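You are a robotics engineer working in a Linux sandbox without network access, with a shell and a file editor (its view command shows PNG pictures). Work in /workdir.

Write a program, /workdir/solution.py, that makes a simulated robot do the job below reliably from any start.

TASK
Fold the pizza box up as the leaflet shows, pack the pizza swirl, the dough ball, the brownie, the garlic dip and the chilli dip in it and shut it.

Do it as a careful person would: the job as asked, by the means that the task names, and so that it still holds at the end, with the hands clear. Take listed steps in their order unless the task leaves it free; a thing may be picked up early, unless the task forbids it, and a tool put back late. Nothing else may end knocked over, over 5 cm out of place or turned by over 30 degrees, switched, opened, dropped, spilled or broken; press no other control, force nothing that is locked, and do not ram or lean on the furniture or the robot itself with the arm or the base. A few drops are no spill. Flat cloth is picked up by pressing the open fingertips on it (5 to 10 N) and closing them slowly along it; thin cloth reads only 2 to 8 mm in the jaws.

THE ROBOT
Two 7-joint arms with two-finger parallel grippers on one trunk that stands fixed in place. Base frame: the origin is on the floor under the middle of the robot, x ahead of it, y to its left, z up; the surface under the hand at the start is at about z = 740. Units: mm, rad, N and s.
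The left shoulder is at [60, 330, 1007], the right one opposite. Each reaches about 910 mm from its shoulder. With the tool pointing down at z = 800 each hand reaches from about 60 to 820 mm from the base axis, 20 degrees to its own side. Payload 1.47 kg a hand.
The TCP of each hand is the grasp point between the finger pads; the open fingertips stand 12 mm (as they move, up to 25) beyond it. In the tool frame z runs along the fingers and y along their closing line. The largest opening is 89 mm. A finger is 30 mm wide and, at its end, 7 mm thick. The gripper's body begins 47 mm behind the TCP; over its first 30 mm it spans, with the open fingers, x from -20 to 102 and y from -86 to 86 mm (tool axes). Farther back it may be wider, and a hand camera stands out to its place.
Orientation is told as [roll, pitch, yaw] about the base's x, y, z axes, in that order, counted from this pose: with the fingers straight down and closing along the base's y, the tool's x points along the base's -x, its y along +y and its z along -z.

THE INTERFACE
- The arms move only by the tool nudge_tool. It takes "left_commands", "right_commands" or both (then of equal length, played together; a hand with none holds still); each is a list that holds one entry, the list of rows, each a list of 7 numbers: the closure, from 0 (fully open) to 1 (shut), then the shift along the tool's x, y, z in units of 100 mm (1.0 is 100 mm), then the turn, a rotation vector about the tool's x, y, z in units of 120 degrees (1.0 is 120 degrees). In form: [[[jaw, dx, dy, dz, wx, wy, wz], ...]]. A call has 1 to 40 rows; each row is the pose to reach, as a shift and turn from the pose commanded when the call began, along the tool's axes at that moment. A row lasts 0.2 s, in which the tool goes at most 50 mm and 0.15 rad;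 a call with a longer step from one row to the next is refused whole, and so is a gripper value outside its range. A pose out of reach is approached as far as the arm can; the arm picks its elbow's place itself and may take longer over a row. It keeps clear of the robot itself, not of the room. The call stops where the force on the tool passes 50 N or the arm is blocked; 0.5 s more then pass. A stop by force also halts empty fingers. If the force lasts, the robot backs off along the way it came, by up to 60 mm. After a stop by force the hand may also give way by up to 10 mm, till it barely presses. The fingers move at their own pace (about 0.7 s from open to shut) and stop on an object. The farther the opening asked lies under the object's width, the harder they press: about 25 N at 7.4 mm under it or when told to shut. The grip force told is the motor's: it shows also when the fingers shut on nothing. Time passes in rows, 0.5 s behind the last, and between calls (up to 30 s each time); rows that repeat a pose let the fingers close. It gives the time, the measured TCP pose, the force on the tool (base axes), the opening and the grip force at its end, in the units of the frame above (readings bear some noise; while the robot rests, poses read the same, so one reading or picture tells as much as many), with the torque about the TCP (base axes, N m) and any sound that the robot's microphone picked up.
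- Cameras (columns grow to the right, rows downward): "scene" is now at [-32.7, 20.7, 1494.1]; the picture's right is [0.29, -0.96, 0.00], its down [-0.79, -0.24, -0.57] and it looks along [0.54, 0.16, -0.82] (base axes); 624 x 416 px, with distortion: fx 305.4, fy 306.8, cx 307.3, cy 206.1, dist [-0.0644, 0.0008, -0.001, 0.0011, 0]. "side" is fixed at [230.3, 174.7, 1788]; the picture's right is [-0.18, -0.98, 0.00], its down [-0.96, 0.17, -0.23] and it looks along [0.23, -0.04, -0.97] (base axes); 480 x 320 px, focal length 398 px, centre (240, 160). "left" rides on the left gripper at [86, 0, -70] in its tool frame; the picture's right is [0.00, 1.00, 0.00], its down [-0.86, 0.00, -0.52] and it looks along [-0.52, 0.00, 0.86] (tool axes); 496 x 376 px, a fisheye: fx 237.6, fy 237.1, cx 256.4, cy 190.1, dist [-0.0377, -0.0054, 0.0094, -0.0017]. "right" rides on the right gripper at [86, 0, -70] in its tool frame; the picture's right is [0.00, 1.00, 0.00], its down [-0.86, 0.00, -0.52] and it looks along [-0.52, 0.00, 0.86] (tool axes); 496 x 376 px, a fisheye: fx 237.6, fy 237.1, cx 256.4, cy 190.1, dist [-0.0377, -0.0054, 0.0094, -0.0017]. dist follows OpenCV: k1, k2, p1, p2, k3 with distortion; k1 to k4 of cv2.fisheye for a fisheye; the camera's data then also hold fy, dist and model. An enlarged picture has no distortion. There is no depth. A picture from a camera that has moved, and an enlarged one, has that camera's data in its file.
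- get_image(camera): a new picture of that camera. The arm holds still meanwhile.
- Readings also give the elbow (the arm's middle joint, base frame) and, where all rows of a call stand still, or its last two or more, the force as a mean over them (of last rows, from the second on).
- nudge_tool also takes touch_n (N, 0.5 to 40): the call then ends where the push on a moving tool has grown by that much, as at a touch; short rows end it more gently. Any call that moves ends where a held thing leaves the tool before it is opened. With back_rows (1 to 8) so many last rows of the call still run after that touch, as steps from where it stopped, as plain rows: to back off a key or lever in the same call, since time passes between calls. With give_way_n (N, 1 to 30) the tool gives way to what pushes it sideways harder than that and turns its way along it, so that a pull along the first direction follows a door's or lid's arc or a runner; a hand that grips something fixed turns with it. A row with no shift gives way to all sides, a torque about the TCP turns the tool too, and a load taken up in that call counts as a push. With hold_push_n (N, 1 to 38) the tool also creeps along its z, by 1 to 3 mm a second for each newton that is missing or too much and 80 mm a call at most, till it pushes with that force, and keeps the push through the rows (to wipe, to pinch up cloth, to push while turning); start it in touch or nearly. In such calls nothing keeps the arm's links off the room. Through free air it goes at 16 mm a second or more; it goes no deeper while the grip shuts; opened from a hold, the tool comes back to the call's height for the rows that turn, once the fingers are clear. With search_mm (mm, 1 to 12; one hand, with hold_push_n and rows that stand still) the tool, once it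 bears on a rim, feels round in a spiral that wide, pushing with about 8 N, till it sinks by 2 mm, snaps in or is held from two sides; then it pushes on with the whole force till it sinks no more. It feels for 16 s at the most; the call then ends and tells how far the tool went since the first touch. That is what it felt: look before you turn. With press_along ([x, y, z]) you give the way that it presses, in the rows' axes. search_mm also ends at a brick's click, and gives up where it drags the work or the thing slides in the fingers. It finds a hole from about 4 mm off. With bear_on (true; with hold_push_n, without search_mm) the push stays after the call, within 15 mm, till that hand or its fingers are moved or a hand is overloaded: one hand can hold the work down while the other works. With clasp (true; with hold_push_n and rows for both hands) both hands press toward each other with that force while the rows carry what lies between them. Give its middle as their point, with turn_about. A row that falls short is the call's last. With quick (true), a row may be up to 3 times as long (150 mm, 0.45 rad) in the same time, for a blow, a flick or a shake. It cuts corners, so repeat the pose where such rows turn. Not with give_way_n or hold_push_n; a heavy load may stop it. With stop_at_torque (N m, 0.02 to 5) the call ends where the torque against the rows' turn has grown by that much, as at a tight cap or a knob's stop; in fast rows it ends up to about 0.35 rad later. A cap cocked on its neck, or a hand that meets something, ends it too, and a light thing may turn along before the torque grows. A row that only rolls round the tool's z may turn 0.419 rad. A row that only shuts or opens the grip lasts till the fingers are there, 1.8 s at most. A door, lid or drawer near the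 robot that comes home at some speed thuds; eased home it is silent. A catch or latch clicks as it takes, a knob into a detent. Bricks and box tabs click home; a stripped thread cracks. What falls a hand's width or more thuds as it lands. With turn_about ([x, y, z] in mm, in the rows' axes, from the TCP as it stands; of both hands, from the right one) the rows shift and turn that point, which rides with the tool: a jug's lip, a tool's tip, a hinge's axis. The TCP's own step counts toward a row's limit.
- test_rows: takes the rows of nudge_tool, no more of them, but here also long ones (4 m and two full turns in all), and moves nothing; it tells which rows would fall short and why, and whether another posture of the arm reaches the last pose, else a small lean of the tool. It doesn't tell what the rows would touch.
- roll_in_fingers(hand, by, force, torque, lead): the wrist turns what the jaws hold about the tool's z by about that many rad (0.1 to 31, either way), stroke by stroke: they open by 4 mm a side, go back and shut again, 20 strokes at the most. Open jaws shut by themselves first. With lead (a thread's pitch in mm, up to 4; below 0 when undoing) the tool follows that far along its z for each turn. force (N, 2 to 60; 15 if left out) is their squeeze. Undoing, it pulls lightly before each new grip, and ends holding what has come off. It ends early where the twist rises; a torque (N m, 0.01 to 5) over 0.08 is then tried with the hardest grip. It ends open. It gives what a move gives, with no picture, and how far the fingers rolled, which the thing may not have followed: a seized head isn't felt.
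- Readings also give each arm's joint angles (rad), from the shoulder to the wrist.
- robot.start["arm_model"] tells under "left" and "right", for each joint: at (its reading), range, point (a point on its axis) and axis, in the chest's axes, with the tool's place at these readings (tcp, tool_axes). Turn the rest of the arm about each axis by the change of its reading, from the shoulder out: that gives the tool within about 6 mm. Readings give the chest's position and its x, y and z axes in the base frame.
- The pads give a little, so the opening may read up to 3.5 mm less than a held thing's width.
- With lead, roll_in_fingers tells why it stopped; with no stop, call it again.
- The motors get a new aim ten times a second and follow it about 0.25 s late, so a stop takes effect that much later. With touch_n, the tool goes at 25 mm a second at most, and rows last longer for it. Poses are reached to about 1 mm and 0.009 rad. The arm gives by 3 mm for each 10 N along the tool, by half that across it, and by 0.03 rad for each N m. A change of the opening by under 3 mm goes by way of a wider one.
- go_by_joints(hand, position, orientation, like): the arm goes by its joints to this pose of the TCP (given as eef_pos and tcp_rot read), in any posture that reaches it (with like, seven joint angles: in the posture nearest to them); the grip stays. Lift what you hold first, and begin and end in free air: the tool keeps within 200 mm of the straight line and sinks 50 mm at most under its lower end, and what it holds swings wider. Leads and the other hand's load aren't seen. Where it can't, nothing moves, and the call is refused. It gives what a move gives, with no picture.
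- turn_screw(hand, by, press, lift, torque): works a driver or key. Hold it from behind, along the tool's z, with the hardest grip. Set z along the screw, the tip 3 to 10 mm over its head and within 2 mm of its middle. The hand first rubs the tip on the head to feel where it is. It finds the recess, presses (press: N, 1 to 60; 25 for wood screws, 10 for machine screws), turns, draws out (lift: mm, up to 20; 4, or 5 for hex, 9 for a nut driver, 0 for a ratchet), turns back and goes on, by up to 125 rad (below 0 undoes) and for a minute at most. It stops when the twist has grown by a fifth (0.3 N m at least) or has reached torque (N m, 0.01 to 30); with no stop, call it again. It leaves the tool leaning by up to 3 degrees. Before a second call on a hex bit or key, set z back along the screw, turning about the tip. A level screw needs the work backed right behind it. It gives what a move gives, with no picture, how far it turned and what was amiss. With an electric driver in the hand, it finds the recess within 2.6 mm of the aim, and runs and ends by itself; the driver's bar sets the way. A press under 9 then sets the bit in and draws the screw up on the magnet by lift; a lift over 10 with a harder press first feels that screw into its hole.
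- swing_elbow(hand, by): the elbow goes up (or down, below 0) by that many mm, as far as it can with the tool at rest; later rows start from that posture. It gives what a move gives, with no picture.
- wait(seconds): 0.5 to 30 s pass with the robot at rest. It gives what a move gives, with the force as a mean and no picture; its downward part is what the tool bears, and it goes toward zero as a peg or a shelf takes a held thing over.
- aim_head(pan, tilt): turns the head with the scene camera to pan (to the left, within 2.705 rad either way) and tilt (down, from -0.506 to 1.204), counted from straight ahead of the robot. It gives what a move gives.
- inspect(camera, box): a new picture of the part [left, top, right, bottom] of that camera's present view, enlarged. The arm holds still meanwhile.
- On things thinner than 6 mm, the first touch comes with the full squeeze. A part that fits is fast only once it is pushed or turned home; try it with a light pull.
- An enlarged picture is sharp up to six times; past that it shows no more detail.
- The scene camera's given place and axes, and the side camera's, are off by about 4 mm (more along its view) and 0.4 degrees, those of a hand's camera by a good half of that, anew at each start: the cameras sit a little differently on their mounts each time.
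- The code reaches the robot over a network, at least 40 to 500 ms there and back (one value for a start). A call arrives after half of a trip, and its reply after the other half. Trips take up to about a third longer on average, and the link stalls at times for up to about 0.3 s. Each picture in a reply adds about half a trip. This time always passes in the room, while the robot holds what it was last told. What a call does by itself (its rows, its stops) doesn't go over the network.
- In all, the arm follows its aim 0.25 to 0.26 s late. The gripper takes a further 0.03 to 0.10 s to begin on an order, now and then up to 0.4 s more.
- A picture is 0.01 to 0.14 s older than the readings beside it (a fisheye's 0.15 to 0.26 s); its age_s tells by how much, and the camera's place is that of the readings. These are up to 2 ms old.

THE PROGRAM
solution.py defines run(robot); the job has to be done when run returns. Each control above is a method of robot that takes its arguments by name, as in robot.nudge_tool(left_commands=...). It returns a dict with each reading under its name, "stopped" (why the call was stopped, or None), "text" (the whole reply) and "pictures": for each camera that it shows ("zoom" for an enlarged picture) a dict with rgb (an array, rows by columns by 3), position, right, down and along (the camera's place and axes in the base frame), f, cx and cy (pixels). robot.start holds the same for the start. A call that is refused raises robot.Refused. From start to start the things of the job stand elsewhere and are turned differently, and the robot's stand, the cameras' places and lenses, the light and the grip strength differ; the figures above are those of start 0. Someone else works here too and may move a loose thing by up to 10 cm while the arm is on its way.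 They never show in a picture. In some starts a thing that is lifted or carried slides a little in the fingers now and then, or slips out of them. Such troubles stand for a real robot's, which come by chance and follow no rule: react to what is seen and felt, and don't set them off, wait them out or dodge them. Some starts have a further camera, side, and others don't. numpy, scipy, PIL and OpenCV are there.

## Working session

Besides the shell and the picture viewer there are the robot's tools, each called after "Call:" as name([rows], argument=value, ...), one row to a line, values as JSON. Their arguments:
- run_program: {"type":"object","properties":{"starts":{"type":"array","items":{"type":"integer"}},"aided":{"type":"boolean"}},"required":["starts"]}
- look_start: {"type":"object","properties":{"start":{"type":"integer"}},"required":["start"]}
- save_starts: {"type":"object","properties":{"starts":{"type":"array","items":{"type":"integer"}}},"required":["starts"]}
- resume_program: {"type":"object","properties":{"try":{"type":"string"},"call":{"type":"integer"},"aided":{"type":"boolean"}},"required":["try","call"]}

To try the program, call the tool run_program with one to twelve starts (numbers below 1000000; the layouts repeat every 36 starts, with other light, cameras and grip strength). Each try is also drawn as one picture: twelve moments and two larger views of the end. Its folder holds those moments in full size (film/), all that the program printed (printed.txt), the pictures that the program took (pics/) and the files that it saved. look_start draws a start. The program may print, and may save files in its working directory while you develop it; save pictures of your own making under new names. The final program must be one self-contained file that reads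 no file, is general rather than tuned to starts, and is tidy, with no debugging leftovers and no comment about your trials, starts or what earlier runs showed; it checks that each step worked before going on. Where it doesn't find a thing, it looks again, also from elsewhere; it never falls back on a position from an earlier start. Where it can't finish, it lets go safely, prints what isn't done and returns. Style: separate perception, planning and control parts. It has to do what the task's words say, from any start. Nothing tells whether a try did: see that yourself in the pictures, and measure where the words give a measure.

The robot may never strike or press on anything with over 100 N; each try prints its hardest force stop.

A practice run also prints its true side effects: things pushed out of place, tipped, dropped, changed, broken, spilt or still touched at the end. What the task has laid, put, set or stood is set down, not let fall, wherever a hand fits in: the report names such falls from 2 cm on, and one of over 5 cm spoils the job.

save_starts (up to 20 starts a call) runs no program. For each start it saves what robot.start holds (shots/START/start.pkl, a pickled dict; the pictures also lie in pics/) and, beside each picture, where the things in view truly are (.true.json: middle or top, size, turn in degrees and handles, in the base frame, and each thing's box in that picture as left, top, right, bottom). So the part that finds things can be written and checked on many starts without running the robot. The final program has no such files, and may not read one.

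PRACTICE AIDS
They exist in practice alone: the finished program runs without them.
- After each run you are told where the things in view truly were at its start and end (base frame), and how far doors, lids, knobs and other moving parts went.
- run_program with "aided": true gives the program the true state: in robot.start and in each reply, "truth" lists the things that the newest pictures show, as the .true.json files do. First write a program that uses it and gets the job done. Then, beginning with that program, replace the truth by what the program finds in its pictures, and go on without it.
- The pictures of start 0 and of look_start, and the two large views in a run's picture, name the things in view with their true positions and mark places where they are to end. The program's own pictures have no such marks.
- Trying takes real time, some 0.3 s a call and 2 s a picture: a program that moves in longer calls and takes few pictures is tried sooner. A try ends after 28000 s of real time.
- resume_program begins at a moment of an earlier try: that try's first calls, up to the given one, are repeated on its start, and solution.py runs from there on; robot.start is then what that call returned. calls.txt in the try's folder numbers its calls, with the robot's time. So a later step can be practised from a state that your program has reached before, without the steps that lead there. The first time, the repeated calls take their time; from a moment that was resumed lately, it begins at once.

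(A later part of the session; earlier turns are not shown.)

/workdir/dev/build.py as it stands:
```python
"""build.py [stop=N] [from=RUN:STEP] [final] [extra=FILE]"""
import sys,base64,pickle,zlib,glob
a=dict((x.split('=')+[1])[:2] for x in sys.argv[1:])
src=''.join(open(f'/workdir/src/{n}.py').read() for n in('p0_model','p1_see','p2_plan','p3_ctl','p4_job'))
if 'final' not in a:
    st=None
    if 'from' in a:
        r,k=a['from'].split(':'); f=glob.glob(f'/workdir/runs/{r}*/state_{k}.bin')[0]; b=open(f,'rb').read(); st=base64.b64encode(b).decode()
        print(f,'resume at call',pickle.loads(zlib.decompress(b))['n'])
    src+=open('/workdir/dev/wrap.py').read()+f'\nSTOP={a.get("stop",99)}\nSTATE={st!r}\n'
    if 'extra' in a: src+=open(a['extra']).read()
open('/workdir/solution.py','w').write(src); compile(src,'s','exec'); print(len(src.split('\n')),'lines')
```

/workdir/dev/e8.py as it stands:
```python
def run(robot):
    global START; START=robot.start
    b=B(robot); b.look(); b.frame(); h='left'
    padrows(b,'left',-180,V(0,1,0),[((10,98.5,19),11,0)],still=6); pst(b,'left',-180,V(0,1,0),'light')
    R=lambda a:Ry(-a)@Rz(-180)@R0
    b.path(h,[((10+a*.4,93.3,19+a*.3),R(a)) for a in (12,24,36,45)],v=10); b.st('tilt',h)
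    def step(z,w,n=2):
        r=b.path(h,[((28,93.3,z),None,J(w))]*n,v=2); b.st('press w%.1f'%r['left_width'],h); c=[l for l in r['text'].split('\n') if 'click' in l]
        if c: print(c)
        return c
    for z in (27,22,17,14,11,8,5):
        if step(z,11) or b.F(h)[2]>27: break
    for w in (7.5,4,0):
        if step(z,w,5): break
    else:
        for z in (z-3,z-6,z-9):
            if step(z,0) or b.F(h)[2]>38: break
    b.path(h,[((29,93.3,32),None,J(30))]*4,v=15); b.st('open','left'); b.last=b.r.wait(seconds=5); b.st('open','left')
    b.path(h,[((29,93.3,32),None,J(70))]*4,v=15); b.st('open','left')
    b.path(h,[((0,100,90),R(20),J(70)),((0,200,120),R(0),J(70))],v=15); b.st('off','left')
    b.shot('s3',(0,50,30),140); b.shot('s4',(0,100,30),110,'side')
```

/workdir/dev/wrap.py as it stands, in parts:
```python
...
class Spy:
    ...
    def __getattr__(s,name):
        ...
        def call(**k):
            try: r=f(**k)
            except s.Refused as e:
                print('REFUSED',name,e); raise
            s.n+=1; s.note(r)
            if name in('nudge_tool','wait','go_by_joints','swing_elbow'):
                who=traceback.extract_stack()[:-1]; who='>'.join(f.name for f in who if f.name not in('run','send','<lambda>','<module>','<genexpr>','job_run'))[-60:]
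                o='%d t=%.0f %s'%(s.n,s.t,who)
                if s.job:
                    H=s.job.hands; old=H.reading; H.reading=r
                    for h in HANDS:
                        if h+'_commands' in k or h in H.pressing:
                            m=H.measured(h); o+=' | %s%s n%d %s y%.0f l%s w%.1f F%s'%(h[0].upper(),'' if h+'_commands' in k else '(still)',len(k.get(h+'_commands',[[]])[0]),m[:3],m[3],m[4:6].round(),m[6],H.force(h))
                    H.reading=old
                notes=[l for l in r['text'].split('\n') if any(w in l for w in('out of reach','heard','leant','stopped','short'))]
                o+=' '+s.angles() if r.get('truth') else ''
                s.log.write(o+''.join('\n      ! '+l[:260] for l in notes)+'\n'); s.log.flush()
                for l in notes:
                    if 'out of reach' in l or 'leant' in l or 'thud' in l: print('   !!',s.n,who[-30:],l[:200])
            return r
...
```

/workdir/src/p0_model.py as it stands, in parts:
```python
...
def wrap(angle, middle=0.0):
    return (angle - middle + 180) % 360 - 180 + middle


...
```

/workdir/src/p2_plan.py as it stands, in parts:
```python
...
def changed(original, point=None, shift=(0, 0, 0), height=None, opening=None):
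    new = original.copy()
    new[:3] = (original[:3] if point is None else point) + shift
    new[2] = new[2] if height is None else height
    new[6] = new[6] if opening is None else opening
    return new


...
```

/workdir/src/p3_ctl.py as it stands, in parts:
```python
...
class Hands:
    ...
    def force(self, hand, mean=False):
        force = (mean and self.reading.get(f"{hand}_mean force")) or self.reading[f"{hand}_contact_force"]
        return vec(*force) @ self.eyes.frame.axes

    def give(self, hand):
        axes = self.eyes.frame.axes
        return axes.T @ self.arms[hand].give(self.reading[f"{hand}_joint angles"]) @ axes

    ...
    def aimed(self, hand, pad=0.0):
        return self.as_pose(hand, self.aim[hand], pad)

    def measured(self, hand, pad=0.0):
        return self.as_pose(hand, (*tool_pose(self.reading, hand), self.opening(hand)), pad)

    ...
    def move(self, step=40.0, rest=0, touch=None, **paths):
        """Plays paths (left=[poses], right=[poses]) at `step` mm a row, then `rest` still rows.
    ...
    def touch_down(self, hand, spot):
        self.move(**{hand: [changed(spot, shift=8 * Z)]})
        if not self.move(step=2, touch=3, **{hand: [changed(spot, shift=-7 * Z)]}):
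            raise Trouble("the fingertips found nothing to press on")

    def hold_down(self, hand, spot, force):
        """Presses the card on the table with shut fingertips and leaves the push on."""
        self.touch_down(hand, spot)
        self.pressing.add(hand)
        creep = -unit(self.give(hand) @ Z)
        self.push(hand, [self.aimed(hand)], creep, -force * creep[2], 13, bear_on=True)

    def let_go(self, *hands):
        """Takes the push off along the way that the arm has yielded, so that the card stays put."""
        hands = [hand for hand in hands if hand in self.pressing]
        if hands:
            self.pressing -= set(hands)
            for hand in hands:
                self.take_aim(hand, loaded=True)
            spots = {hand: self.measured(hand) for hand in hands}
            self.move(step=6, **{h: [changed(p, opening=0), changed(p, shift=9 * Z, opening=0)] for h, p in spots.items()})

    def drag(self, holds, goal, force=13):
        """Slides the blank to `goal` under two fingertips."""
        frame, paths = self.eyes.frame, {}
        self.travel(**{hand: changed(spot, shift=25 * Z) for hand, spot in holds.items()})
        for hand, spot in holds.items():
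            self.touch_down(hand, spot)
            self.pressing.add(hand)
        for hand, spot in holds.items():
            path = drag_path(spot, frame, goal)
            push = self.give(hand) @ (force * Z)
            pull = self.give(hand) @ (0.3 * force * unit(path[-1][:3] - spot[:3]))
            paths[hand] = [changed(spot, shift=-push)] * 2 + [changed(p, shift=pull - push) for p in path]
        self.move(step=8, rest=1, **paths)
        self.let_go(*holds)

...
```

```bash
cd /workdir; cat runs/048_start2/calls_log.txt | cut -c1-230; grep -n "def pin" -A32 dev/lib3.py dev/lib4.py | head -90; grep -n "def hold" -A16 dev/lib3.py dev/lib4.py | head -50
```

```text
== 0 find the blank
4 t=8 _run_module_as_main>_run_code>survey>move | L n13 [-24.1 190.3 209.9] y-92 l[ 0. -0.] w88.7 F[-0.1  0.  -0.5] | R n13 [ -36.8 -230.1  210.2] y-92 l[ 0. -0.] w88.8 F[ 0.2  0.9 -0.6] 
8 t=11 _run_module_as_main>_run_code>survey>move | L n14 [-24.2 190.8 210. ] y-182 l[0. 0.] w88.7 F[ 0.6  0.4 -0.2] | R n14 [ -36.8 -229.2  210.5] y-182 l[-0.  0.] w88.8 F[-0.6  0.6 -0.1] 
12 t=15 _run_module_as_main>_run_code>survey>move | L n14 [-23.4 190.4 209.7] y-272 l[0. 0.] w88.7 F[-0.4 -0.6 -0.8] | R n14 [ -36.7 -229.5  210.2] y-272 l[-0.  0.] w88.8 F[ 0.8  0.5 -0.2] 
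== 1 slide the blank to where the tray can be folded
  look#19 t=15 [477.3 122.    1.6] moved [-0.3 -0.3  0. ] err [ 0.3 -0.  -0.4] tilt 0 
20 t=28 _run_module_as_main>_run_code>slide_box>drag>travel>move | L n18 [ 0.3  9.5 27.8] y-180 l[ 0. 15.] w0.0 F[0.2 0.1 0.7] | R n18 [  -0.3 -240.6   27.5] y-180 l[-0. -8.] w0.0 F[-0.8 -0.9  0.9] 
21 t=28 _run_module_as_main>_run_code>slide_box>drag>touch_down>move | L n1 [-0.1  9.4 11.1] y-180 l[ 0. 15.] w0.0 F[ 0.3 -0.8  0.9] 
22 t=30 _run_module_as_main>_run_code>slide_box>drag>touch_down>move | L n8 [-0.4  9.3  4.3] y-180 l[ 0. 15.] w0.0 F[-0.1 -0.3  1.3] 
      ! stopped in row 6 (left hand): the force on the tool changed by as much as was asked; the commanded pose now lies on the row's line, as far along as the tool got
23 t=31 _run_module_as_main>_run_code>slide_box>drag>touch_down>move | L(still) n0 [-0.5  9.3  4.4] y-180 l[ 0. 15.] w0.0 F[-0.2  0.9  1.7] | R n1 [   0.  -240.4   11.3] y-180 l[-0. -8.] w0.0 F[0.5 0.1 0. ] 
24 t=33 _run_module_as_main>_run_code>slide_box>drag>touch_down>move | L(still) n0 [-0.4  9.3  4.4] y-180 l[ 0. 15.] w0.0 F[-0.6 -0.3  0.6] | R n8 [  -0.6 -240.6    3.7] y-180 l[-0. -8.] w0.0 F[-0.5  0.   0.2] 
      ! stopped in row 5 (right hand): the force on the tool changed by as much as was asked; the commanded pose now lies on the row's line, as far along as the tool got
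25 t=36 _run_module_as_main>_run_code>slide_box>drag>move | L n12 [-2.2  8.1  3.3] y-181 l[-0. 15.] w0.0 F[-0.9  3.1 12.1] | R n12 [  -6.6 -242.3    3.1] y-182 l[-1. -8.] w0.0 F[ 6.1 -0.7 12.1] 
26 t=37 _run_module_as_main>_run_code>slide_box>drag>let_go>move | L n4 [-2.4  7.4 11.5] y-181 l[ 0. 15.] w0.0 F[ 0.3 -0.3  1.2] | R n4 [  -5.6 -242.7   11.2] y-182 l[-0. -8.] w0.0 F[ 0.5 -0.1  0.3] 
27 t=38 _run_module_as_main>_run_code>slide_box>move | L n3 [-1.3  9.  99.2] y-180 l[-0. 15.] w0.0 F[ 0.1  1.1 -0.2] | R n3 [   1.1 -241.5  100.7] y-180 l[-0. -8.] w0.0 F[0.  1.4 0.5] 
  look#30 t=38 [475.8 120.5   0.8] moved [-0.2  0.5  0.8] err [ 0.8 -0.5 -0.2] tilt 0 
== 2 fold up the side walls
31 t=43 _run_module_as_main>_run_code>fold_sides>travel>move | L n17 [132.8  -2.6 100.1] y-90 l[ 6. -0.] w39.9 F[ 0.1 -0.1 -1.4] 
32 t=48 _run_module_as_main>_run_code>fold_sides>hold>travel>move | R n22 [-37.7 -53.4  91.7] y-40 l[-14.  -2.] w0.0 F[ 0.9 -0.   0.1] 
33 t=50 _run_module_as_main>_run_code>fold_sides>hold>travel>move | R n8 [-47.9   0.6  41.7] y0 l[-18.   0.] w0.0 F[-0.  -0.1 -0.6] 
34 t=51 _as_main>_run_code>fold_sides>hold>hold_down>touch_down>move | R n1 [-47.9   0.8  10. ] y0 l[-18.   0.] w0.0 F[ 0.4 -0.6 -0.1] 
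35 t=52 _as_main>_run_code>fold_sides>hold>hold_down>touch_down>move | R n8 [-47.8   0.5   7.8] y0 l[-18.   0.] w0.0 F[0.2 0.6 0.9] 
      ! stopped in row 3 (right hand): the force on the tool changed by as much as was asked; the commanded pose now lies on the row's line, as far along as the tool got
36 t=56 _run_module_as_main>_run_code>fold_sides>hold>hold_down>push | R n14 [-48.    0.4   7.3] y-0 l[-19.  -1.] w0.0 F[ 2.6 -0.  31.5] 
  look#39 t=56 [476.1 120.8   0.7] moved [ 0.3  0.3 -0.1] err [ 1.1 -0.2 -0.3] tilt 0 
40 t=58 as_main>_run_code>fold_sides>fold>lift>lift_edge>travel>move | L n5 [132.2  -0.6  11.3] y-90 l[ 6. -0.] w39.9 F[-0.2  0.3  0.3] | R(still) n0 [-48.4   0.1   7.3] y0 l[-19.  -1.] w0.0 F[ 2.   0.2 30.7] 
41 t=60 module_as_main>_run_code>fold_sides>fold>lift>lift_edge>move | L n6 [130.6   0.3   2.9] y-90 l[ 6. -0.] w39.9 F[-0.7 -0.1  2.4] | R(still) n0 [-48.4   0.1   7.3] y0 l[-19.  -1.] w0.0 F[ 1.7  0.2 31.4] 
42 t=63 module_as_main>_run_code>fold_sides>fold>lift>lift_edge>push | L n12 [122.3  -1.1   2.1] y-90 l[4. 0.] w42.4 F[10.1  1.9  9.5] | R(still) n0 [-48.4   0.1   7.3] y0 l[-19.  -1.] w0.0 F[ 1.3 -0.7 30. ] 
43 t=64 module_as_main>_run_code>fold_sides>fold>lift>lift_edge>push | L n6 [120.7  -1.    3.1] y-90 l[ 6. -0.] w40.2 F[-0.2 -0.5  0.7] | R(still) n0 [-49.2   0.8   8. ] y-0 l[-19.  -1.] w0.0 F[-0.4 -0.5  1.4] 
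      ! stopped in row 3 (right hand): the force on the tool passed its limit at 50 N (the readings are from after the stop); the commanded pose is now the measured one
47 t=65 _run_module_as_main>_run_code>withdraw>let_go>move | R n3 [-49.   -0.   16.4] y0 l[-19.  -1.] w0.0 F[0.3 0.4 0.4] 
dev/lib4.py:14:def pin(b,h,yaw,H,d,L,P=13,amax=48,l=6,w=40,top=85):
dev/lib4.py-15-    H=V(*H); d=V(*d); R=padR(d,l,yaw); E=padE(d,yaw,w); z0=7*sind(l)
dev/lib4.py-16-    b.path(h,[(H+d*(L+10)+Z*top,R,J(w)),(H+d*(L+8)+Z*8,R,J(w))],E,v=30)
dev/lib4.py-17-    C=comp(b,h,E); b.path(h,[(H+d*(L+6)+Z*z0-C@(3*Z),R)]*3,E,v=3); b.st('down',h,E)
dev/lib4.py-18-    u=-C@d; u[2]=min(u[2],0); u/=np.linalg.norm(u)
dev/lib4.py-19-    def push(pl,u,F):
dev/lib4.py-20-        return b.play({h:pl},hold_push_n=float(F),press_along=[float(x) for x in b.ori(h).T@u])
dev/lib4.py-21-    r=push([(*b.cmd[h],J(w))]*12,u,-u@(P*d+6*Z)); b.st(f'edge {Fn(b,h)}',h,E)
dev/lib4.py-22-    U=lambda a:d*cosd(a)+Z*sind(a); T=lambda a:-d*sind(a)+Z*cosd(a); p0=b.at(h,E); H=p0-d*L; a0=0
dev/lib4.py-23-    for a in (8,20,34,amax):
dev/lib4.py-24-        m=b.at(h,E); rel=m-H; a0=np.degrees(np.arctan2(rel[2],rel@d)); am=(a+a0)/2; C=comp(b,h,E)
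dev/lib4.py-25-        e=C@(Fn(b,h)-(P*U(a)-min(250,14*a)/L*T(a)))
dev/lib4.py-26-        pl=b.plan(h,[(m+L*(U(a0+(a-a0)*s)-U(a0))+e*s,R) for s in (.25,.5,.75,1)],E); pl+=[pl[-1]]*2
dev/lib4.py-27-        r=push(pl,-U(am),P); f=Fn(b,h); b.st(f'a{a} P{f@U(a):.1f} T{-f@T(a):.1f}',h,E)
dev/lib4.py-28-        assert f@U(a)>4,'lost'
dev/lib4.py-29-    m=b.at(h,E); C=comp(b,h,E); back=C@Fn(b,h); rel=m-H; a0=np.degrees(np.arctan2(rel[2],rel@d))
dev/lib4.py-30-    b.path(h,[(m+L*(U(a0-20*s)-U(a0))+back*s,R) for s in (.25,.5,.75,1)]+[(m+L*(U(a0-20)-U(a0))+back+d*15,R)],E); b.sync(h); b.st('free',h,E)
dev/lib3.py:9:def hold(b,h,x,y,R,F):
dev/lib3.py-10-    b.go(h,(x,y,12),R,1,v=40)
dev/lib3.py-11-    b.go(h,(x,y,-3),touch_n=3,v=2); b.st('touch',h)
dev/lib3.py-12-    F=V(*F); u=-comp(b,h,TIP)@F; u/=np.linalg.norm(u)
dev/lib3.py-13-    b.play({h:[(*b.cmd[h],1)]*14},hold_push_n=float(min(38,-u@F)),bear_on=True,press_along=[float(x) for x in b.ori(h).T@u]); b.st(f'hold {u*10}',h)
dev/lib3.py-14-def letgo(b,h,z=90):
dev/lib3.py-15-    p=b.at(h); b.sync(h); b.path(h,[(V(p[0],p[1],z),None)],v=25); b.sync(h)
dev/lib3.py-16-def lift(b,h,yaw,H,d,L,steps,w=40,top=85,M=250,verbose=1):
dev/lib3.py-17-    H=V(*H); d=V(*d); R=padR(d,8,yaw); E=padE(d,yaw,w)
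dev/lib3.py-18-    b.path(h,[(H+d*(L+12)+Z*top,R,J(w)),(H+d*(L+10)+Z*8,R,J(w))],E,v=30)
dev/lib3.py-19-    C=comp(b,h,E); b.path(h,[(H+d*(L+8)+Z*.3,R),(H+d*(L+2)+Z*0,R),(H+d*(L-2)+Z*.3-C@(4*d+2*Z),R)]+[(None,R)]*2,E,v=2); b.st('touch',h,E)
dev/lib3.py-20-    press(b,h,d*steps[0][1]+Z*2,E,1); b.st('edge',h,E); H=H+Z*1.5
dev/lib3.py-21-    u=lambda a:d*cosd(a)+Z*sind(a); t=lambda a:-d*sind(a)+Z*cosd(a); top=0
dev/lib3.py-22-    for a,P in steps:
dev/lib3.py-23-        m=b.at(h,E)-H; c=b.cat(h,E)-H; f=b.F(h); r=np.hypot(m@d,m[2]); a0=np.degrees(np.arctan2(m[2],m@d)); C=comp(b,h,E)
dev/lib3.py-24-        T=min(M*a/(18*L/53),M)/L if a>top else M/L*max(0,1-(top-a)/33); top=max(a,top)
dev/lib3.py-25-        assert a<top or f@u(a0)>2,'lost'; side=m-d*(m@d)-Z*m[2]; e0=c-m; e1=e0+C@(f-(P*u(a)-T*t(a)))
--
dev/lib4.py:6:def hold(b,h,x,y,R,F,n=14):
dev/lib4.py-7-    b.go(h,(x,y,12),R,1,v=40)
dev/lib4.py-8-    b.go(h,(x,y,-3),touch_n=3,v=2)
dev/lib4.py-9-    F=V(*F); u=-comp(b,h,TIP)@F; u/=np.linalg.norm(u)
dev/lib4.py-10-    r=b.play({h:[(*b.cmd[h],1)]*n},hold_push_n=float(min(38,-u@F)),bear_on=True,press_along=[float(x) for x in b.ori(h).T@u]); b.st(f'hold {Fn(b,h)}',h)
dev/lib4.py-11-def letgo(b,h,z=90):
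dev/lib4.py-12-    u=comp(b,h,TIP)@Fn(b,h)
dev/lib4.py-13-    b.sync(h); p=b.at(h); b.path(h,[(p+u,None),(p+u+Z*8,None)],v=6); b.st('let',h); b.sync(h); p=b.at(h); b.go(h,(p[0],p[1],z),v=40)
dev/lib4.py-14-def pin(b,h,yaw,H,d,L,P=13,amax=48,l=6,w=40,top=85):
dev/lib4.py-15-    H=V(*H); d=V(*d); R=padR(d,l,yaw); E=padE(d,yaw,w); z0=7*sind(l)
dev/lib4.py-16-    b.path(h,[(H+d*(L+10)+Z*top,R,J(w)),(H+d*(L+8)+Z*8,R,J(w))],E,v=30)
dev/lib4.py-17-    C=comp(b,h,E); b.path(h,[(H+d*(L+6)+Z*z0-C@(3*Z),R)]*3,E,v=3); b.st('down',h,E)
dev/lib4.py-18-    u=-C@d; u[2]=min(u[2],0); u/=np.linalg.norm(u)
dev/lib4.py-19-    def push(pl,u,F):
dev/lib4.py-20-        return b.play({h:pl},hold_push_n=float(F),press_along=[float(x) for x in b.ori(h).T@u])
dev/lib4.py-21-    r=push([(*b.cmd[h],J(w))]*12,u,-u@(P*d+6*Z)); b.st(f'edge {Fn(b,h)}',h,E)
dev/lib4.py-22-    U=lambda a:d*cosd(a)+Z*sind(a); T=lambda a:-d*sind(a)+Z*cosd(a); p0=b.at(h,E); H=p0-d*L; a0=0
```

View /workdir/runs/048_start2/film.png

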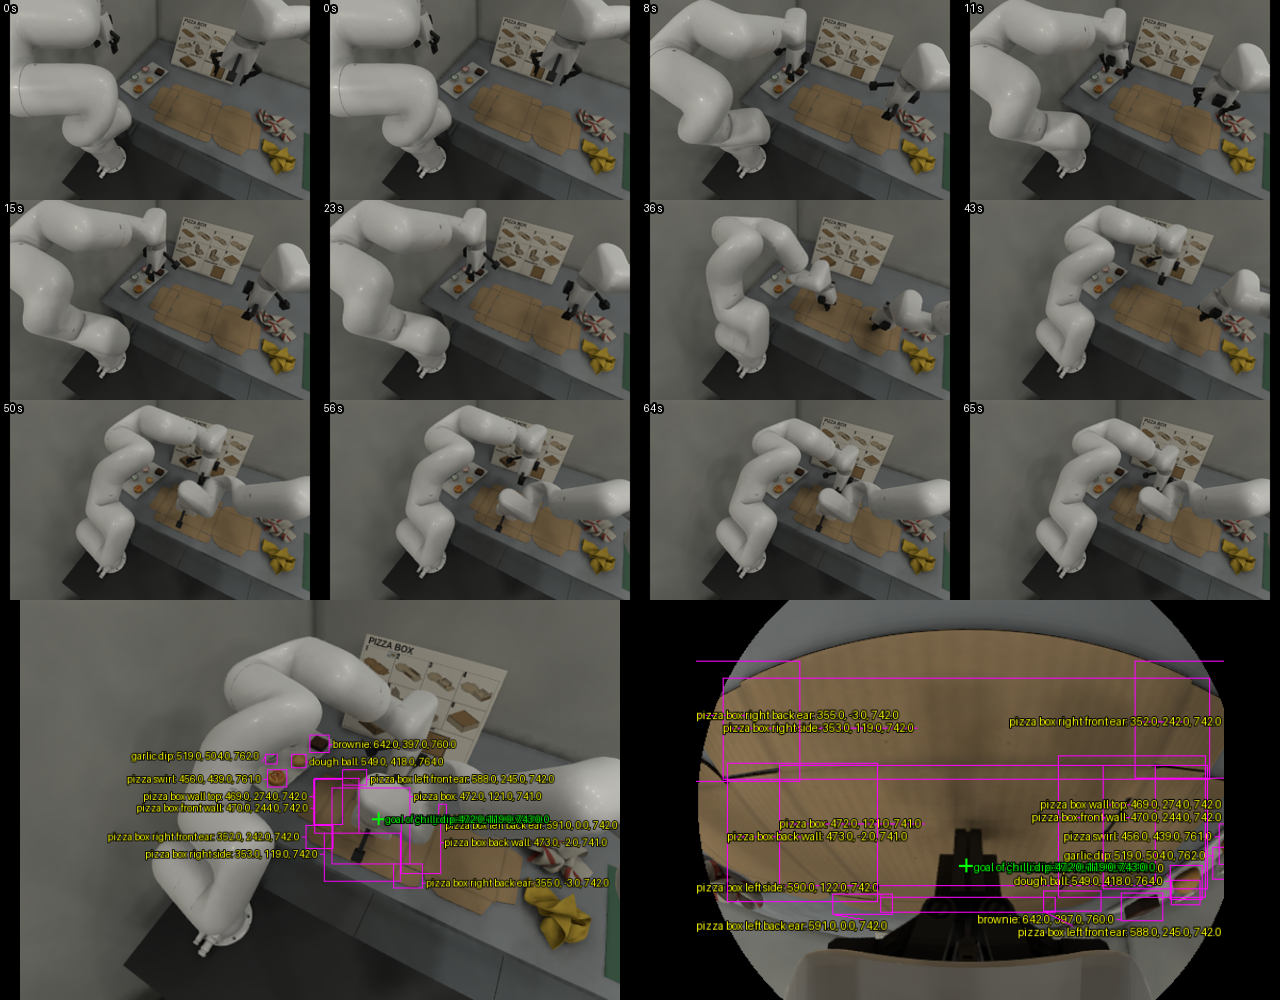

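```bash
cd /workdir; sed -n 40,95p dev/lib1.py; grep -n "hold(" dev/e7.py dev/e8.py dev/e9.py dev/e1[012].py | cut -c1-220; grep -h "hold\|edge\|^a[0-9]" runs/03[0-9]*/printed.txt | head -30 | cut -c1-220
```

```text
    def plan(s,h,wps,off=TIP,v=30,w=0.13):
        p0,Ra=s.cmd[h]; q0=p0+Ra@off; j=s.jaw[h]; out=[]
        for wp in wps:
            q=s.W(wp[0]) if wp[0] is not None else q0; R=s.Rb@wp[1] if len(wp)>1 and wp[1] is not None else Ra
            if len(wp)>2: j=wp[2]
            rv=Rot.from_matrix(Ra.T@R).as_rotvec()
            n=max(1,int(np.ceil(max(np.linalg.norm(q-q0)/v,np.linalg.norm(rv)/w)-1e-6)))
            for i in range(1,n+1):
                Ri=Ra@Rot.from_rotvec(rv*i/n).as_matrix(); out.append((q0+(q-q0)*i/n-Ri@off,Ri,j))
            q0,Ra=q,R
        return out
    def play(s,plans,**kw):
        n=max(len(p) for p in plans.values())
        plans={h:p+[p[-1]]*(n-len(p)) for h,p in plans.items()}
        i=0
        while i<n:
            k=min(40,n-i)
            for h,pl in plans.items():
                for m in range(k):
                    if np.linalg.norm(Rot.from_matrix(s.cmd[h][1].T@pl[i+m][1]).as_rotvec())>2.6: k=m;break
            a={}
            for h,pl in plans.items():
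                p0,Ra=s.cmd[h]
                a[h+'_commands']=[[[float(j),*(Ra.T@(p-p0)/100),*(Rot.from_matrix(Ra.T@R).as_rotvec()/np.radians(120))] for p,R,j in pl[i:i+k]]]
            r=s.r.nudge_tool(**a,**kw); s.last=r; s.note(r)
            for h,pl in plans.items():
                old=s.cmd[h]
                s.cmd[h]=pl[i+k-1][:2]; s.jaw[h]=pl[i+k-1][2]
                e=np.linalg.norm(s.meas(h)[0]-s.cmd[h][0])
                if not r['stopped'] and not kw: LOG.append((h,s.cmd[h],s.meas(h),r[h+'_joint angles'],r.get(h+'_mean force'),r[h+'_contact_force'],r[h+'_wrist_torque'])); pickle.dump((s.r.start.get('arm_model'),s.r.start['chest position'],LOG),open('log.pkl','wb'))
                if r['stopped'] and 'row\'s line' in r['stopped']:
                    seq=[old]+[x[:2] for x in pl[i:i+k]]; m=s.meas(h)[0]; best=None
                    for (pa,Ra),(pb,Rb) in zip(seq,seq[1:]):
                        d=pb-pa; t=np.clip((m-pa)@d/max(d@d,1e-9),0,1); e=np.linalg.norm(pa+t*d-m)
                        if best is None or e<best[0]: best=(e,pa+t*d,Ra@Rot.from_rotvec(t*Rot.from_matrix(Ra.T@Rb).as_rotvec()).as_matrix())
                    s.cmd[h]=best[1:]
                elif r['stopped'] or 'hold_push_n' in kw: s.sync(h)
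                elif e>8+np.linalg.norm(r[h+'_contact_force']): print('  !! off by',h,round(e,1),[l for l in r['text'].split('\n') if ':' not in l[:32] and 'allow a turn' not in l]); s.sync(h)
            if r['stopped'] and 'held thing left' in r['stopped']:
                import re; row=int(re.search(r'row (\d+)',r['stopped']).group(1)); print('  (spurious)',row,k); i+=max(1,min(row,k)-1) if n-i>1 else 1; continue
            if r['stopped']:
                if 'touch_n' not in kw: print('  !! stopped',r['stopped'])
                return r
            i+=k
        return r
    def path(s,h,wps,off=TIP,v=30,w=0.13,**kw): return s.play({h:s.plan(h,wps,off,v,w)},**kw)
    def go(s,h,p,R=None,jaw=None,**kw): return s.path(h,[(p,R,s.jaw[h] if jaw is None else jaw)],**kw)
    def look(s,cam='scene'):
        r=s.r.get_image(camera=cam); s.note(r); return r
    def angles(s,r=None):
        r=r or s.last
        return ' '.join(sorted(f"{SHORT[t['name'][10:]]}={t['now']:.0f}" for t in r.get('truth') or [] if 'now' in t and abs(t['now'])>0.7))+' '+' '.join('@%d,%d,%d y%d t%d'%(*t['centre'],(t['yaw']+360)%360-180,t['tilt']) for t in r.get('truth') or [] if t['name']=='pizza box')
    def st(s,tag,h,off=TIP):
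        A=s.angles().split(); print(f"{tag} t={s.last['t']:.0f} {h[0]}",*s.at(h,off).round(1),'F',*s.F(h).round(1),'|',*[a for a in A if a not in getattr(s,'pa',[])]); s.pa=A
    def save(s,r,cam,name):
        p=r['pictures'][cam]; Image.fromarray(p['rgb']).save(name+'.png')
dev/e9.py:7:    hold(b,'left',0,-245,R,(0,0,36)); b.look(); b.frame()
dev/e9.py:10:    letgo(b,'left',110); b.look(); b.frame(); R=Rx(-20)@Rz(-180)@R0; b.go('left',(0,10,100),R,v=40); hold(b,'left',0,10,R,(0,0,20),10); b.look(); b.frame()
hold t=12 r -26.3 -2.4 6.2 F -0.2 2.5 22.4 | @476,121,741 y2 t0
edge t=20 l 139.8 -1.8 0.6 F 4.8 3.7 7.9 | @473,120,741
a8 t=22 l 132.2 -3.6 2.6 F 0.4 0.2 0.1 | @464,118,741
a16 t=23 l 119.7 -7.5 7.6 F 0.1 -0.0 0.5 |
a26 t=25 l 106.3 -11.1 7.7 F 0.1 -0.2 -0.2 |
a38 t=26 l 91.7 -14.2 5.0 F -0.0 -0.3 -0.1 |
a52 t=27 l 89.3 -15.6 3.3 F 2.8 2.6 7.0 |
a62 t=29 l 89.3 -15.6 3.3 F 2.6 1.7 7.7 |
a48 t=30 l 91.8 -15.5 2.7 F 0.6 -0.1 4.7 |
a34 t=31 l 93.3 -16.0 2.6 F -0.4 0.9 2.5 |
hold t=68 l 22.3 1.1 5.7 F 5.8 -0.4 23.3 | @462,119,741
edge t=74 r -136.5 -2.8 3.9 F 0.0 0.0 0.8 | @464,119,741
a8 t=75 r -123.2 -5.0 11.2 F -0.2 0.0 -0.0 |
a16 t=76 r -109.6 -7.2 14.7 F 0.3 0.1 0.4 |
a26 t=78 r -98.0 -11.0 15.4 F 0.2 0.1 -0.3 |
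a38 t=79 r -91.5 -15.4 12.6 F 0.1 -0.1 -0.4 |
a52 t=81 r -89.5 -20.2 11.7 F 0.0 0.0 -0.1 |
a62 t=82 r -88.9 -24.0 11.6 F 0.0 0.2 0.2 |
a48 t=84 r -94.0 -25.3 10.1 F 0.1 -0.1 0.0 |
a34 t=85 r -96.4 -26.2 6.4 F 0.1 0.4 -0.1 |
hold t=140 r -12.9 -32.7 6.5 F 2.7 0.8 20.6 | @462,117,741
edge t=198 l 0.9 210.1 0.9 F -0.6 2.4 5.0 |
a5 t=199 l 1.9 205.6 11.3 F -0.1 0.1 0.1 |
a10 t=201 l 1.0 199.7 20.1 F 0.1 0.2 0.1 | @462,117,741
a15 t=202 l -0.3 193.5 28.5 F -0.3 -0.3 0.2 |
a20 t=203 l -0.8 185.7 35.6 F -0.3 0.1 -0.0 |
a24 t=205 l -2.6 179.9 39.6 F -0.2 -0.1 -0.2 |
a28 t=206 l -3.0 172.7 44.1 F -0.2 -0.0 -0.0 |
a32 t=207 l -5.2 166.4 46.5 F -0.1 0.1 0.3 |
a36 t=208 l -6.5 159.3 51.1 F 0.1 0.2 -0.0 |
```

```bash
cd /workdir; cat dev/e9.py; sed -n 1,13p dev/lib4.py; sed -n 31,50p dev/lib4.py; for r in 038 039 040 041 042 043; do echo == $r; grep -h "hold\|^edge\|^a[0-9]" runs/$r*/printed.txt | head -14 | cut -c1-150; done
```

```text
def run(robot):
    global START; START=robot.start
    b=B(robot); b.look(); b.frame(); h='right'
    letgo(b,'left',20); R=Rx(-30)@Rz(-180)@R0
    b.go('left',(0,-245,-3),touch_n=3,v=2); p=b.cat('left')-comp(b,'left',TIP)@V(0,-3,7)
    b.path('left',[(p,None),(p,None),(p+V(0,55,0),None),(p+V(0,55,0),None)],v=8); b.st('drag','left'); b.go('left',(0,-190,20)); b.look(); b.frame()
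    hold(b,'left',0,-245,R,(0,0,36)); b.look(); b.frame()
    d=V(0,-1,0); H=V(0,-333,0); turn(b,h,(0,-380,90),padR(d,8,-180),-270,-180,J(40))
    pin(b,h,-180,H,d,44.5); overfold(b,h,-180,H,d,44.5,100,deep=10,n=1,a0=20); b.shot('s2',(0,-230,20),170)
    letgo(b,'left',110); b.look(); b.frame(); R=Rx(-20)@Rz(-180)@R0; b.go('left',(0,10,100),R,v=40); hold(b,'left',0,10,R,(0,0,20),10); b.look(); b.frame()
    rows=lambda pts,**kw:padrows(b,h,-180,d,pts,**kw); st=lambda t:pst(b,h,-180,d,t)
    rows([((0,-375,70),40,25),((0,-368,14),40,25),((0,-350,14),40,25)],v=15); st('under')
    P=lambda a:V(0,-96.5,1.5)+Rx(-a)@V(0,-247,17)
    for a in (15,30,45,60,75,90,102): rows([(P(x),40,min(45,25+x)) for x in np.linspace(a-12,a,4)],v=15); st(f'k1 {a}')
    b.shot('s3',(0,-100,100),200); b.last=b.r.wait(seconds=5)
    rows([(P(x),40,45) for x in range(100,29,-10)],v=20); st('rest'); b.shot('s4',(0,-100,100),200)
GIVE=V(.0008,.0012,.0013,.0008,.0015,.002,.001)
def comp(b,h,off):
    a=Arm(START,h); p,R,ax,pt=a.fk(V(*b.last[h+'_joint angles'])); Jv=b.Rb.T@np.cross(ax,p+R@off-pt).T
    return Jv@np.diag(GIVE)@Jv.T/1000+.2*np.eye(3)
def Fn(b,h): return b.Rb.T@V(*b.last[h+'_contact_force'])
def hold(b,h,x,y,R,F,n=14):
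    b.go(h,(x,y,12),R,1,v=40)
    b.go(h,(x,y,-3),touch_n=3,v=2)
    F=V(*F); u=-comp(b,h,TIP)@F; u/=np.linalg.norm(u)
    r=b.play({h:[(*b.cmd[h],1)]*n},hold_push_n=float(min(38,-u@F)),bear_on=True,press_along=[float(x) for x in b.ori(h).T@u]); b.st(f'hold {Fn(b,h)}',h)
def letgo(b,h,z=90):
    u=comp(b,h,TIP)@Fn(b,h)
    b.sync(h); p=b.at(h); b.path(h,[(p+u,None),(p+u+Z*8,None)],v=6); b.st('let',h); b.sync(h); p=b.at(h); b.go(h,(p[0],p[1],z),v=40)
== 038
== 039
hold [-3.9  4.2 -8.2] t=300 l -0.3 -211.9 3.7 F 3.9 -4.3 16.3 | @454,115,742
edge t=307 r 130.8 -279.7 0.9 F 7.2 0.2 4.6 | @454,115,742
a62 t=315 r 106.4 -281.1 37.2 F 8.8 0.0 4.0 | Lw=54 @453,115,742 y1
edge t=345 r -128.9 -280.0 1.7 F -6.1 0.1 0.0 | Rw=1
== 040
== 041
hold [-13.1  14.6 -29.2] t=349 l -1.6 -243.4 3.3 F 5.0 -7.2 24.3 | @454,114,742
edge [8.8 2.  4.3] t=355 r -104.2 -252.8 18.0 F 0.1 -0.2 0.0 |
a10 P7.0 t=357 r -71.7 -252.9 23.8 F -6.2 -2.3 5.1 | @454,115,742
a22 P13.6 t=359 r -71.9 -252.4 23.9 F -9.5 -5.5 12.8 |
a35 P11.7 t=361 r -72.3 -253.6 25.9 F -11.7 -4.1 3.6 |
a48 P8.9 t=362 r -62.2 -254.0 32.9 F -12.9 -2.6 0.4 | @455,118,742 y2
edge [-0.4 10.   0.6] t=392 r -1.4 -356.6 3.4 F 0.1 -2.7 6.3 |
a10 P3.7 t=393 r -2.3 -332.0 7.6 F -0.5 -3.5 1.0 |
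a22 P10.1 t=395 r -2.0 -325.6 14.0 F -0.1 -9.7 2.9 |
a35 P13.1 t=397 r -0.8 -325.3 13.5 F -2.1 -10.0 8.5 |
a48 P13.4 t=399 r -2.1 -322.5 17.3 F -2.1 -14.6 4.9 |
hold [-7.2  4.  -8.2] t=422 l -2.0 10.6 3.3 F 3.3 -2.4 11.9 | Ls=89 Rs=89 f1=90 f2=84 f3=95 @456,114,741 y2
== 042
== 043
hold [ 0.1 -2.4 36.6] t=349 l -0.3 -245.7 3.2 F -0.1 -1.8 29.2 |
edge [-11.8  -3.5   6.6] t=355 r -129.8 -259.6 0.7 F -9.2 -2.3 6.0 |
a8 P12.8 T1.9 t=357 r -129.1 -259.7 6.1 F -13.1 1.7 -0.8 | Rw=8
a20 P12.4 T3.9 t=359 r -126.2 -259.6 16.7 F -14.0 -1.6 -0.2 | Rw=21
a34 P13.6 T5.4 t=360 r -121.2 -259.7 25.5 F -13.5 -2.4 2.8 | Rw=34
a48 P13.2 T5.1 t=362 r -113.5 -259.4 34.5 F -12.1 -0.8 6.6 | Rw=49
edge [ 0.2 -5.4  8.1] t=392 r 36.5 -359.5 3.1 F 0.1 -5.0 9.2 |
a8 P0.2 T0.5 t=394 r 35.2 -328.2 7.7 F 0.2 0.1 -0.0 |
```

```bash
cd /workdir; python - <<'EOF'
p='src/p3_ctl.py'; s=open(p).read()
old=s[s.index("    def hold_down(self"):s.index("    def drag(self")]
new='''    def hold_down(self, hand, spot, force):
        """Presses the card straight down with shut fingertips: the aim goes as far past it as the arm yields."""
        self.touch_down(hand, spot)
        self.pressing.add(hand)
        for share in (0.6, 1.0, 1.0):
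            missing = share * force * Z - self.force(hand, mean=True)
            if np.linalg.norm(missing) > 3:
                self.move(step=5, rest=3, **{hand: [changed(self.aimed(hand), shift=-self.give(hand) @ missing)]})

    def let_go(self, *hands):
        """Takes the push off along the way that the arm has yielded, so that the card stays put."""
        spots = {hand: changed(self.aimed(hand), self.measured(hand)[:3]) for hand in hands if hand in self.pressing}
        self.pressing -= set(hands)
        if spots:
            self.move(step=6, **{hand: [spot, changed(spot, shift=9 * Z)] for hand, spot in spots.items()})

'''
s=s.replace(old,new)
open(p,'w').write(s)
p='dev/wrap.py'; s=open(p).read()
s=s.replace("'<genexpr>','job_run'","'<genexpr>','_run_module_as_main','_run_code','run_path','_run_module_code','move'")
open(p,'w').write(s)
EOF
python dev/build.py from=048:2
```

```text
/workdir/runs/048_start2/state_2.bin resume at call 30
1555 lines
```

Call:
resume_program(try="048_start2", call=30, aided=true)

```text
start 2: the program ran to its end; ended at 472 s after 247 calls; force stops 0; side effects: pizza box lid is still touched; picture: runs/049_start2/film.png
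truly, at the start (base frame, mm): pizza box middle [477.0, 122.0, 741.0], turned -178.0 degrees; pizza swirl middle [456.0, 439.0, 761.0], turned 77.0 degrees; pizza box inside top [477.0, 121.0, 743.0], turned -178.0 degrees; dough ball middle [549.0, 418.0, 764.0], turned 117.0 degrees; brownie middle [642.0, 397.0, 760.0], turned 85.0 degrees; garlic dip middle [519.0, 504.0, 762.0], turned -103.0 degrees; chilli dip middle [613.0, 483.0, 762.0], turned -83.0 degrees; pizza box back wall middle [481.0, -1.0, 741.0], turned to -0.0 degrees (shut 90.0, open 0.0); pizza box right back ear middle [363.0, -4.0, 741.0], turned to 0.0 degrees (shut 90.0, open 0.0); pizza box lid middle [484.0, -119.0, 741.0], turned to 0.0 degrees (shut 90.0, open 0.0); pizza box left back ear middle [599.0, 3.0, 741.0], turned to 0.0 degrees (shut 90.0, open 0.0); pizza box right side middle [359.0, 119.0, 741.0], turned to 0.0 degrees (shut 90.0, open 0.0); pizza box right lid wing middle [377.0, -126.0, 741.0], turned to 0.0 degrees (shut 90.0, open 0.0); pizza box left side middle [595.0, 126.0, 741.0], turned to 0.0 degrees (shut 90.0, open 0.0); pizza box left lid wing middle [592.0, -119.0, 741.0], turned to 0.0 degrees (shut 90.0, open 0.0); white serving board middle [558.0, 457.0, 745.0], turned -103.0 degrees
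truly, at the end (base frame, mm): pizza box middle [451.0, 156.0, 773.0], turned -180.0 degrees; pizza swirl middle [456.0, 439.0, 761.0], turned 77.0 degrees; pizza box inside top [451.0, 154.0, 773.0], turned -180.0 degrees; dough ball middle [549.0, 418.0, 764.0], turned 117.0 degrees; brownie middle [642.0, 397.0, 760.0], turned 85.0 degrees; garlic dip middle [519.0, 504.0, 762.0], turned -103.0 degrees; chilli dip middle [613.0, 483.0, 762.0], turned -83.0 degrees; pizza box lid middle [452.0, -80.0, 748.0], turned to 4.2 degrees (shut 90.0, open 0.0); pizza box left lid wing middle [537.0, -81.0, 769.0], turned to 95.3 degrees (shut 90.0, open 0.0); pizza box right lid wing middle [344.0, -84.0, 749.0], turned to 0.3 degrees (shut 90.0, open 0.0); pizza box lid flap middle [453.0, -183.0, 773.0], turned to 51.6 degrees (shut 90.0, open 0.0); pizza box back wall middle [452.0, 38.0, 741.0], turned to 18.7 degrees (shut 90.0, open 0.0); pizza box right back ear middle [389.0, 60.0, 768.0], turned to 91.2 degrees (shut 90.0, open 0.0); pizza box left back ear middle [533.0, 55.0, 778.0], turned to 87.8 degrees (shut 90.0, open 0.0); pizza box right side middle [359.0, 147.0, 798.0], turned to 88.9 degrees (shut 90.0, open 0.0); pizza box left side middle [557.0, 150.0, 794.0], turned to 57.1 degrees (shut 90.0, open 0.0)
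truly, parts that move: pizza box back wall turns from 90 (shut) to 0 (open) degrees: -0 at the start, -0 to 73.5 on the way, 18.7 at the end; pizza box right back ear turns from 90 (shut) to 0 (open) degrees: 0 at the start, -54.3 to 157.4 on the way, 91.2 at the end; pizza box lid turns from 90 (shut) to 0 (open) degrees: 0 at the start, -0.2 to 7.4 on the way, 4.2 at the end; pizza box left back ear turns from 90 (shut) to 0 (open) degrees: 0 at the start, -68.2 to 151.2 on the way, 87.8 at the end; pizza box right side turns from 90 (shut) to 0 (open) degrees: 0 at the start, 0 to 153.6 on the way, 88.9 at the end; pizza box right lid wing turns from 90 (shut) to 0 (open) degrees: 0 at the start, 0 to 0.3 on the way, 0.3 at the end; pizza box left side turns from 90 (shut) to 0 (open) degrees: 0 at the start, 0 to 157.8 on the way, 57.1 at the end; pizza box left lid wing turns from 90 (shut) to 0 (open) degrees: 0 at the start, 0 to 163.6 on the way, 95.3 at the end
at 8 [25.7 93.5 21.   9.3] [-11.6   6.   31. ] 0
   seat 5 [26.2 93.4 20.3  9.3] [-12.8   7.   37.3] 0
   seat 2 [25.9 93.5 19.1  9.8] [-14.1   7.5  40.8] 0
  look#168 t=304 [480.1 116.6  -1.2] moved [ 0.6  0.1 -0.4] err [ 0.1 -0.4 -0.2] tilt 0 Fs=57 Ns=89 Ffe=-6 Nfe=90 Fbe=88 Nbe=92 f1=90 f2=82 f3=97
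   front (np.int64(88), np.int64(130))
== 5 slide the box to where the lid can be folded (call 171, t=315, real 525)
  look#174 t=315 [480.  116.1  -1.2] moved [-0.1 -0.5  0. ] err [-0.   0.1 -0.2] tilt 0 Fs=57 Ns=89 Ffe=-6 Nfe=90 Fbe=88 Nbe=92 f1=90 f2=82 f3=97
  look#185 t=330 [456.5 153.1  -0.3] moved [ 8.5 -6.9 -0.3] err [ 0.5  0.1 -0.3] tilt 0 Fs=57 Ns=89 Ffe=-6 Nfe=90 Fbe=88 Nbe=92 f1=90 f2=82 f3=97
  look#196 t=342 [450.4 158.5  -0.3] moved [ 2.4 -1.5 -0.3] err [ 0.4 -0.5 -0.3] tilt 0 Fs=57 Ns=89 Ffe=-6 Nfe=90 Fbe=88 Nbe=92 f1=90 f2=82 f3=97
== 6 fold up the back wall (call 196, t=342, real 574)
  look#205 t=352 [450.6 158.2  -0.3] moved [ 0.2 -0.3  0. ] err [ 0.6 -0.8 -0.3] tilt 0 Fs=57 Ns=89 Ffe=-6 Nfe=90 Fbe=88 Nbe=92 f1=90 f2=82 f3=97
  look#217 t=377 [451.4 160.8   0.1] moved [0.8 2.5 0.4] err [ 0.4 -1.2  0.1] tilt 0 Fs=57 Ns=89 Ffe=-6 Nfe=90 Fbe=88 Nbe=92 f1=90 f2=82 f3=97 k1=74 k2=6 k3=2
   back (np.int64(90), np.int64(98))
  look#221 t=384 [451.3 160.8   0.1] moved [-0.1  0.1 -0. ] err [ 0.3 -1.2  0.1] tilt 0 Fs=57 Ns=89 Ffe=-6 Nfe=90 Fbe=88 Nbe=92 f1=90 f2=82 f3=97 k1=74 k2=6
   back (np.int64(22), np.int64(24))
== 7 fold in the lid's wings and flap (call 221, t=384, real 652)
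  look#232 t=401 [451.6 160.5   0.2] moved [ 0.3 -0.3  0.1] err [0.6 7.5 0.2] tilt 23 Fs=57 Ns=89 Ffe=-6 Nfe=90 Fbe=88 Nbe=91 f1=90 f2=82 f3=97 k1=19 k2=4
  look#249 t=435 [451.6 160.7   0.1] moved [-0.   0.1 -0.1] err [0.6 7.7 0.1] tilt 23 Fs=57 Ns=89 Ffe=-6 Nfe=90 Fbe=88 Nbe=91 f1=90 f2=82 f3=97 k1=19 k2=4 Fw=95
   fold far wing 3.5 94 130
  look#252 t=435 [451.6 160.6   0.1] moved [-0.  -0.1  0. ] err [0.6 7.6 0.1] tilt 23 Fs=57 Ns=89 Ffe=-6 Nfe=90 Fbe=88 Nbe=91 f1=90 f2=82 f3=97 k1=19 k2=4 Fw=95
  look#268 t=464 FAILED moved [0. 0. 0.] err [0.6 6.6 0.1] tilt 23 Fs=57 Ns=89 Ffe=-6 Nfe=90 Fbe=88 Nbe=91 f1=90 f2=82 f3=97 k1=19 k2=4 k3=52 Fw=95
  look#273 t=468 FAILED moved [0. 0. 0.] err [0.6 6.6 0.1] tilt 23 Fs=57 Ns=89 Ffe=-6 Nfe=90 Fbe=88 Nbe=91 f1=90 f2=82 f3=97 k1=19 k2=4 k3=52 Fw=95
FAILED call 273 Trouble('the box is not where it can be seen') @ fold_lid:1337 > fold:1240 > look:1193 Fs=57 Ns=89 Ffe=-6 Nfe=90 Fbe=88 Nbe=91 f1=90 f2=82 f3=97 k1=19 k2=4 k3=52 Fw=95
```

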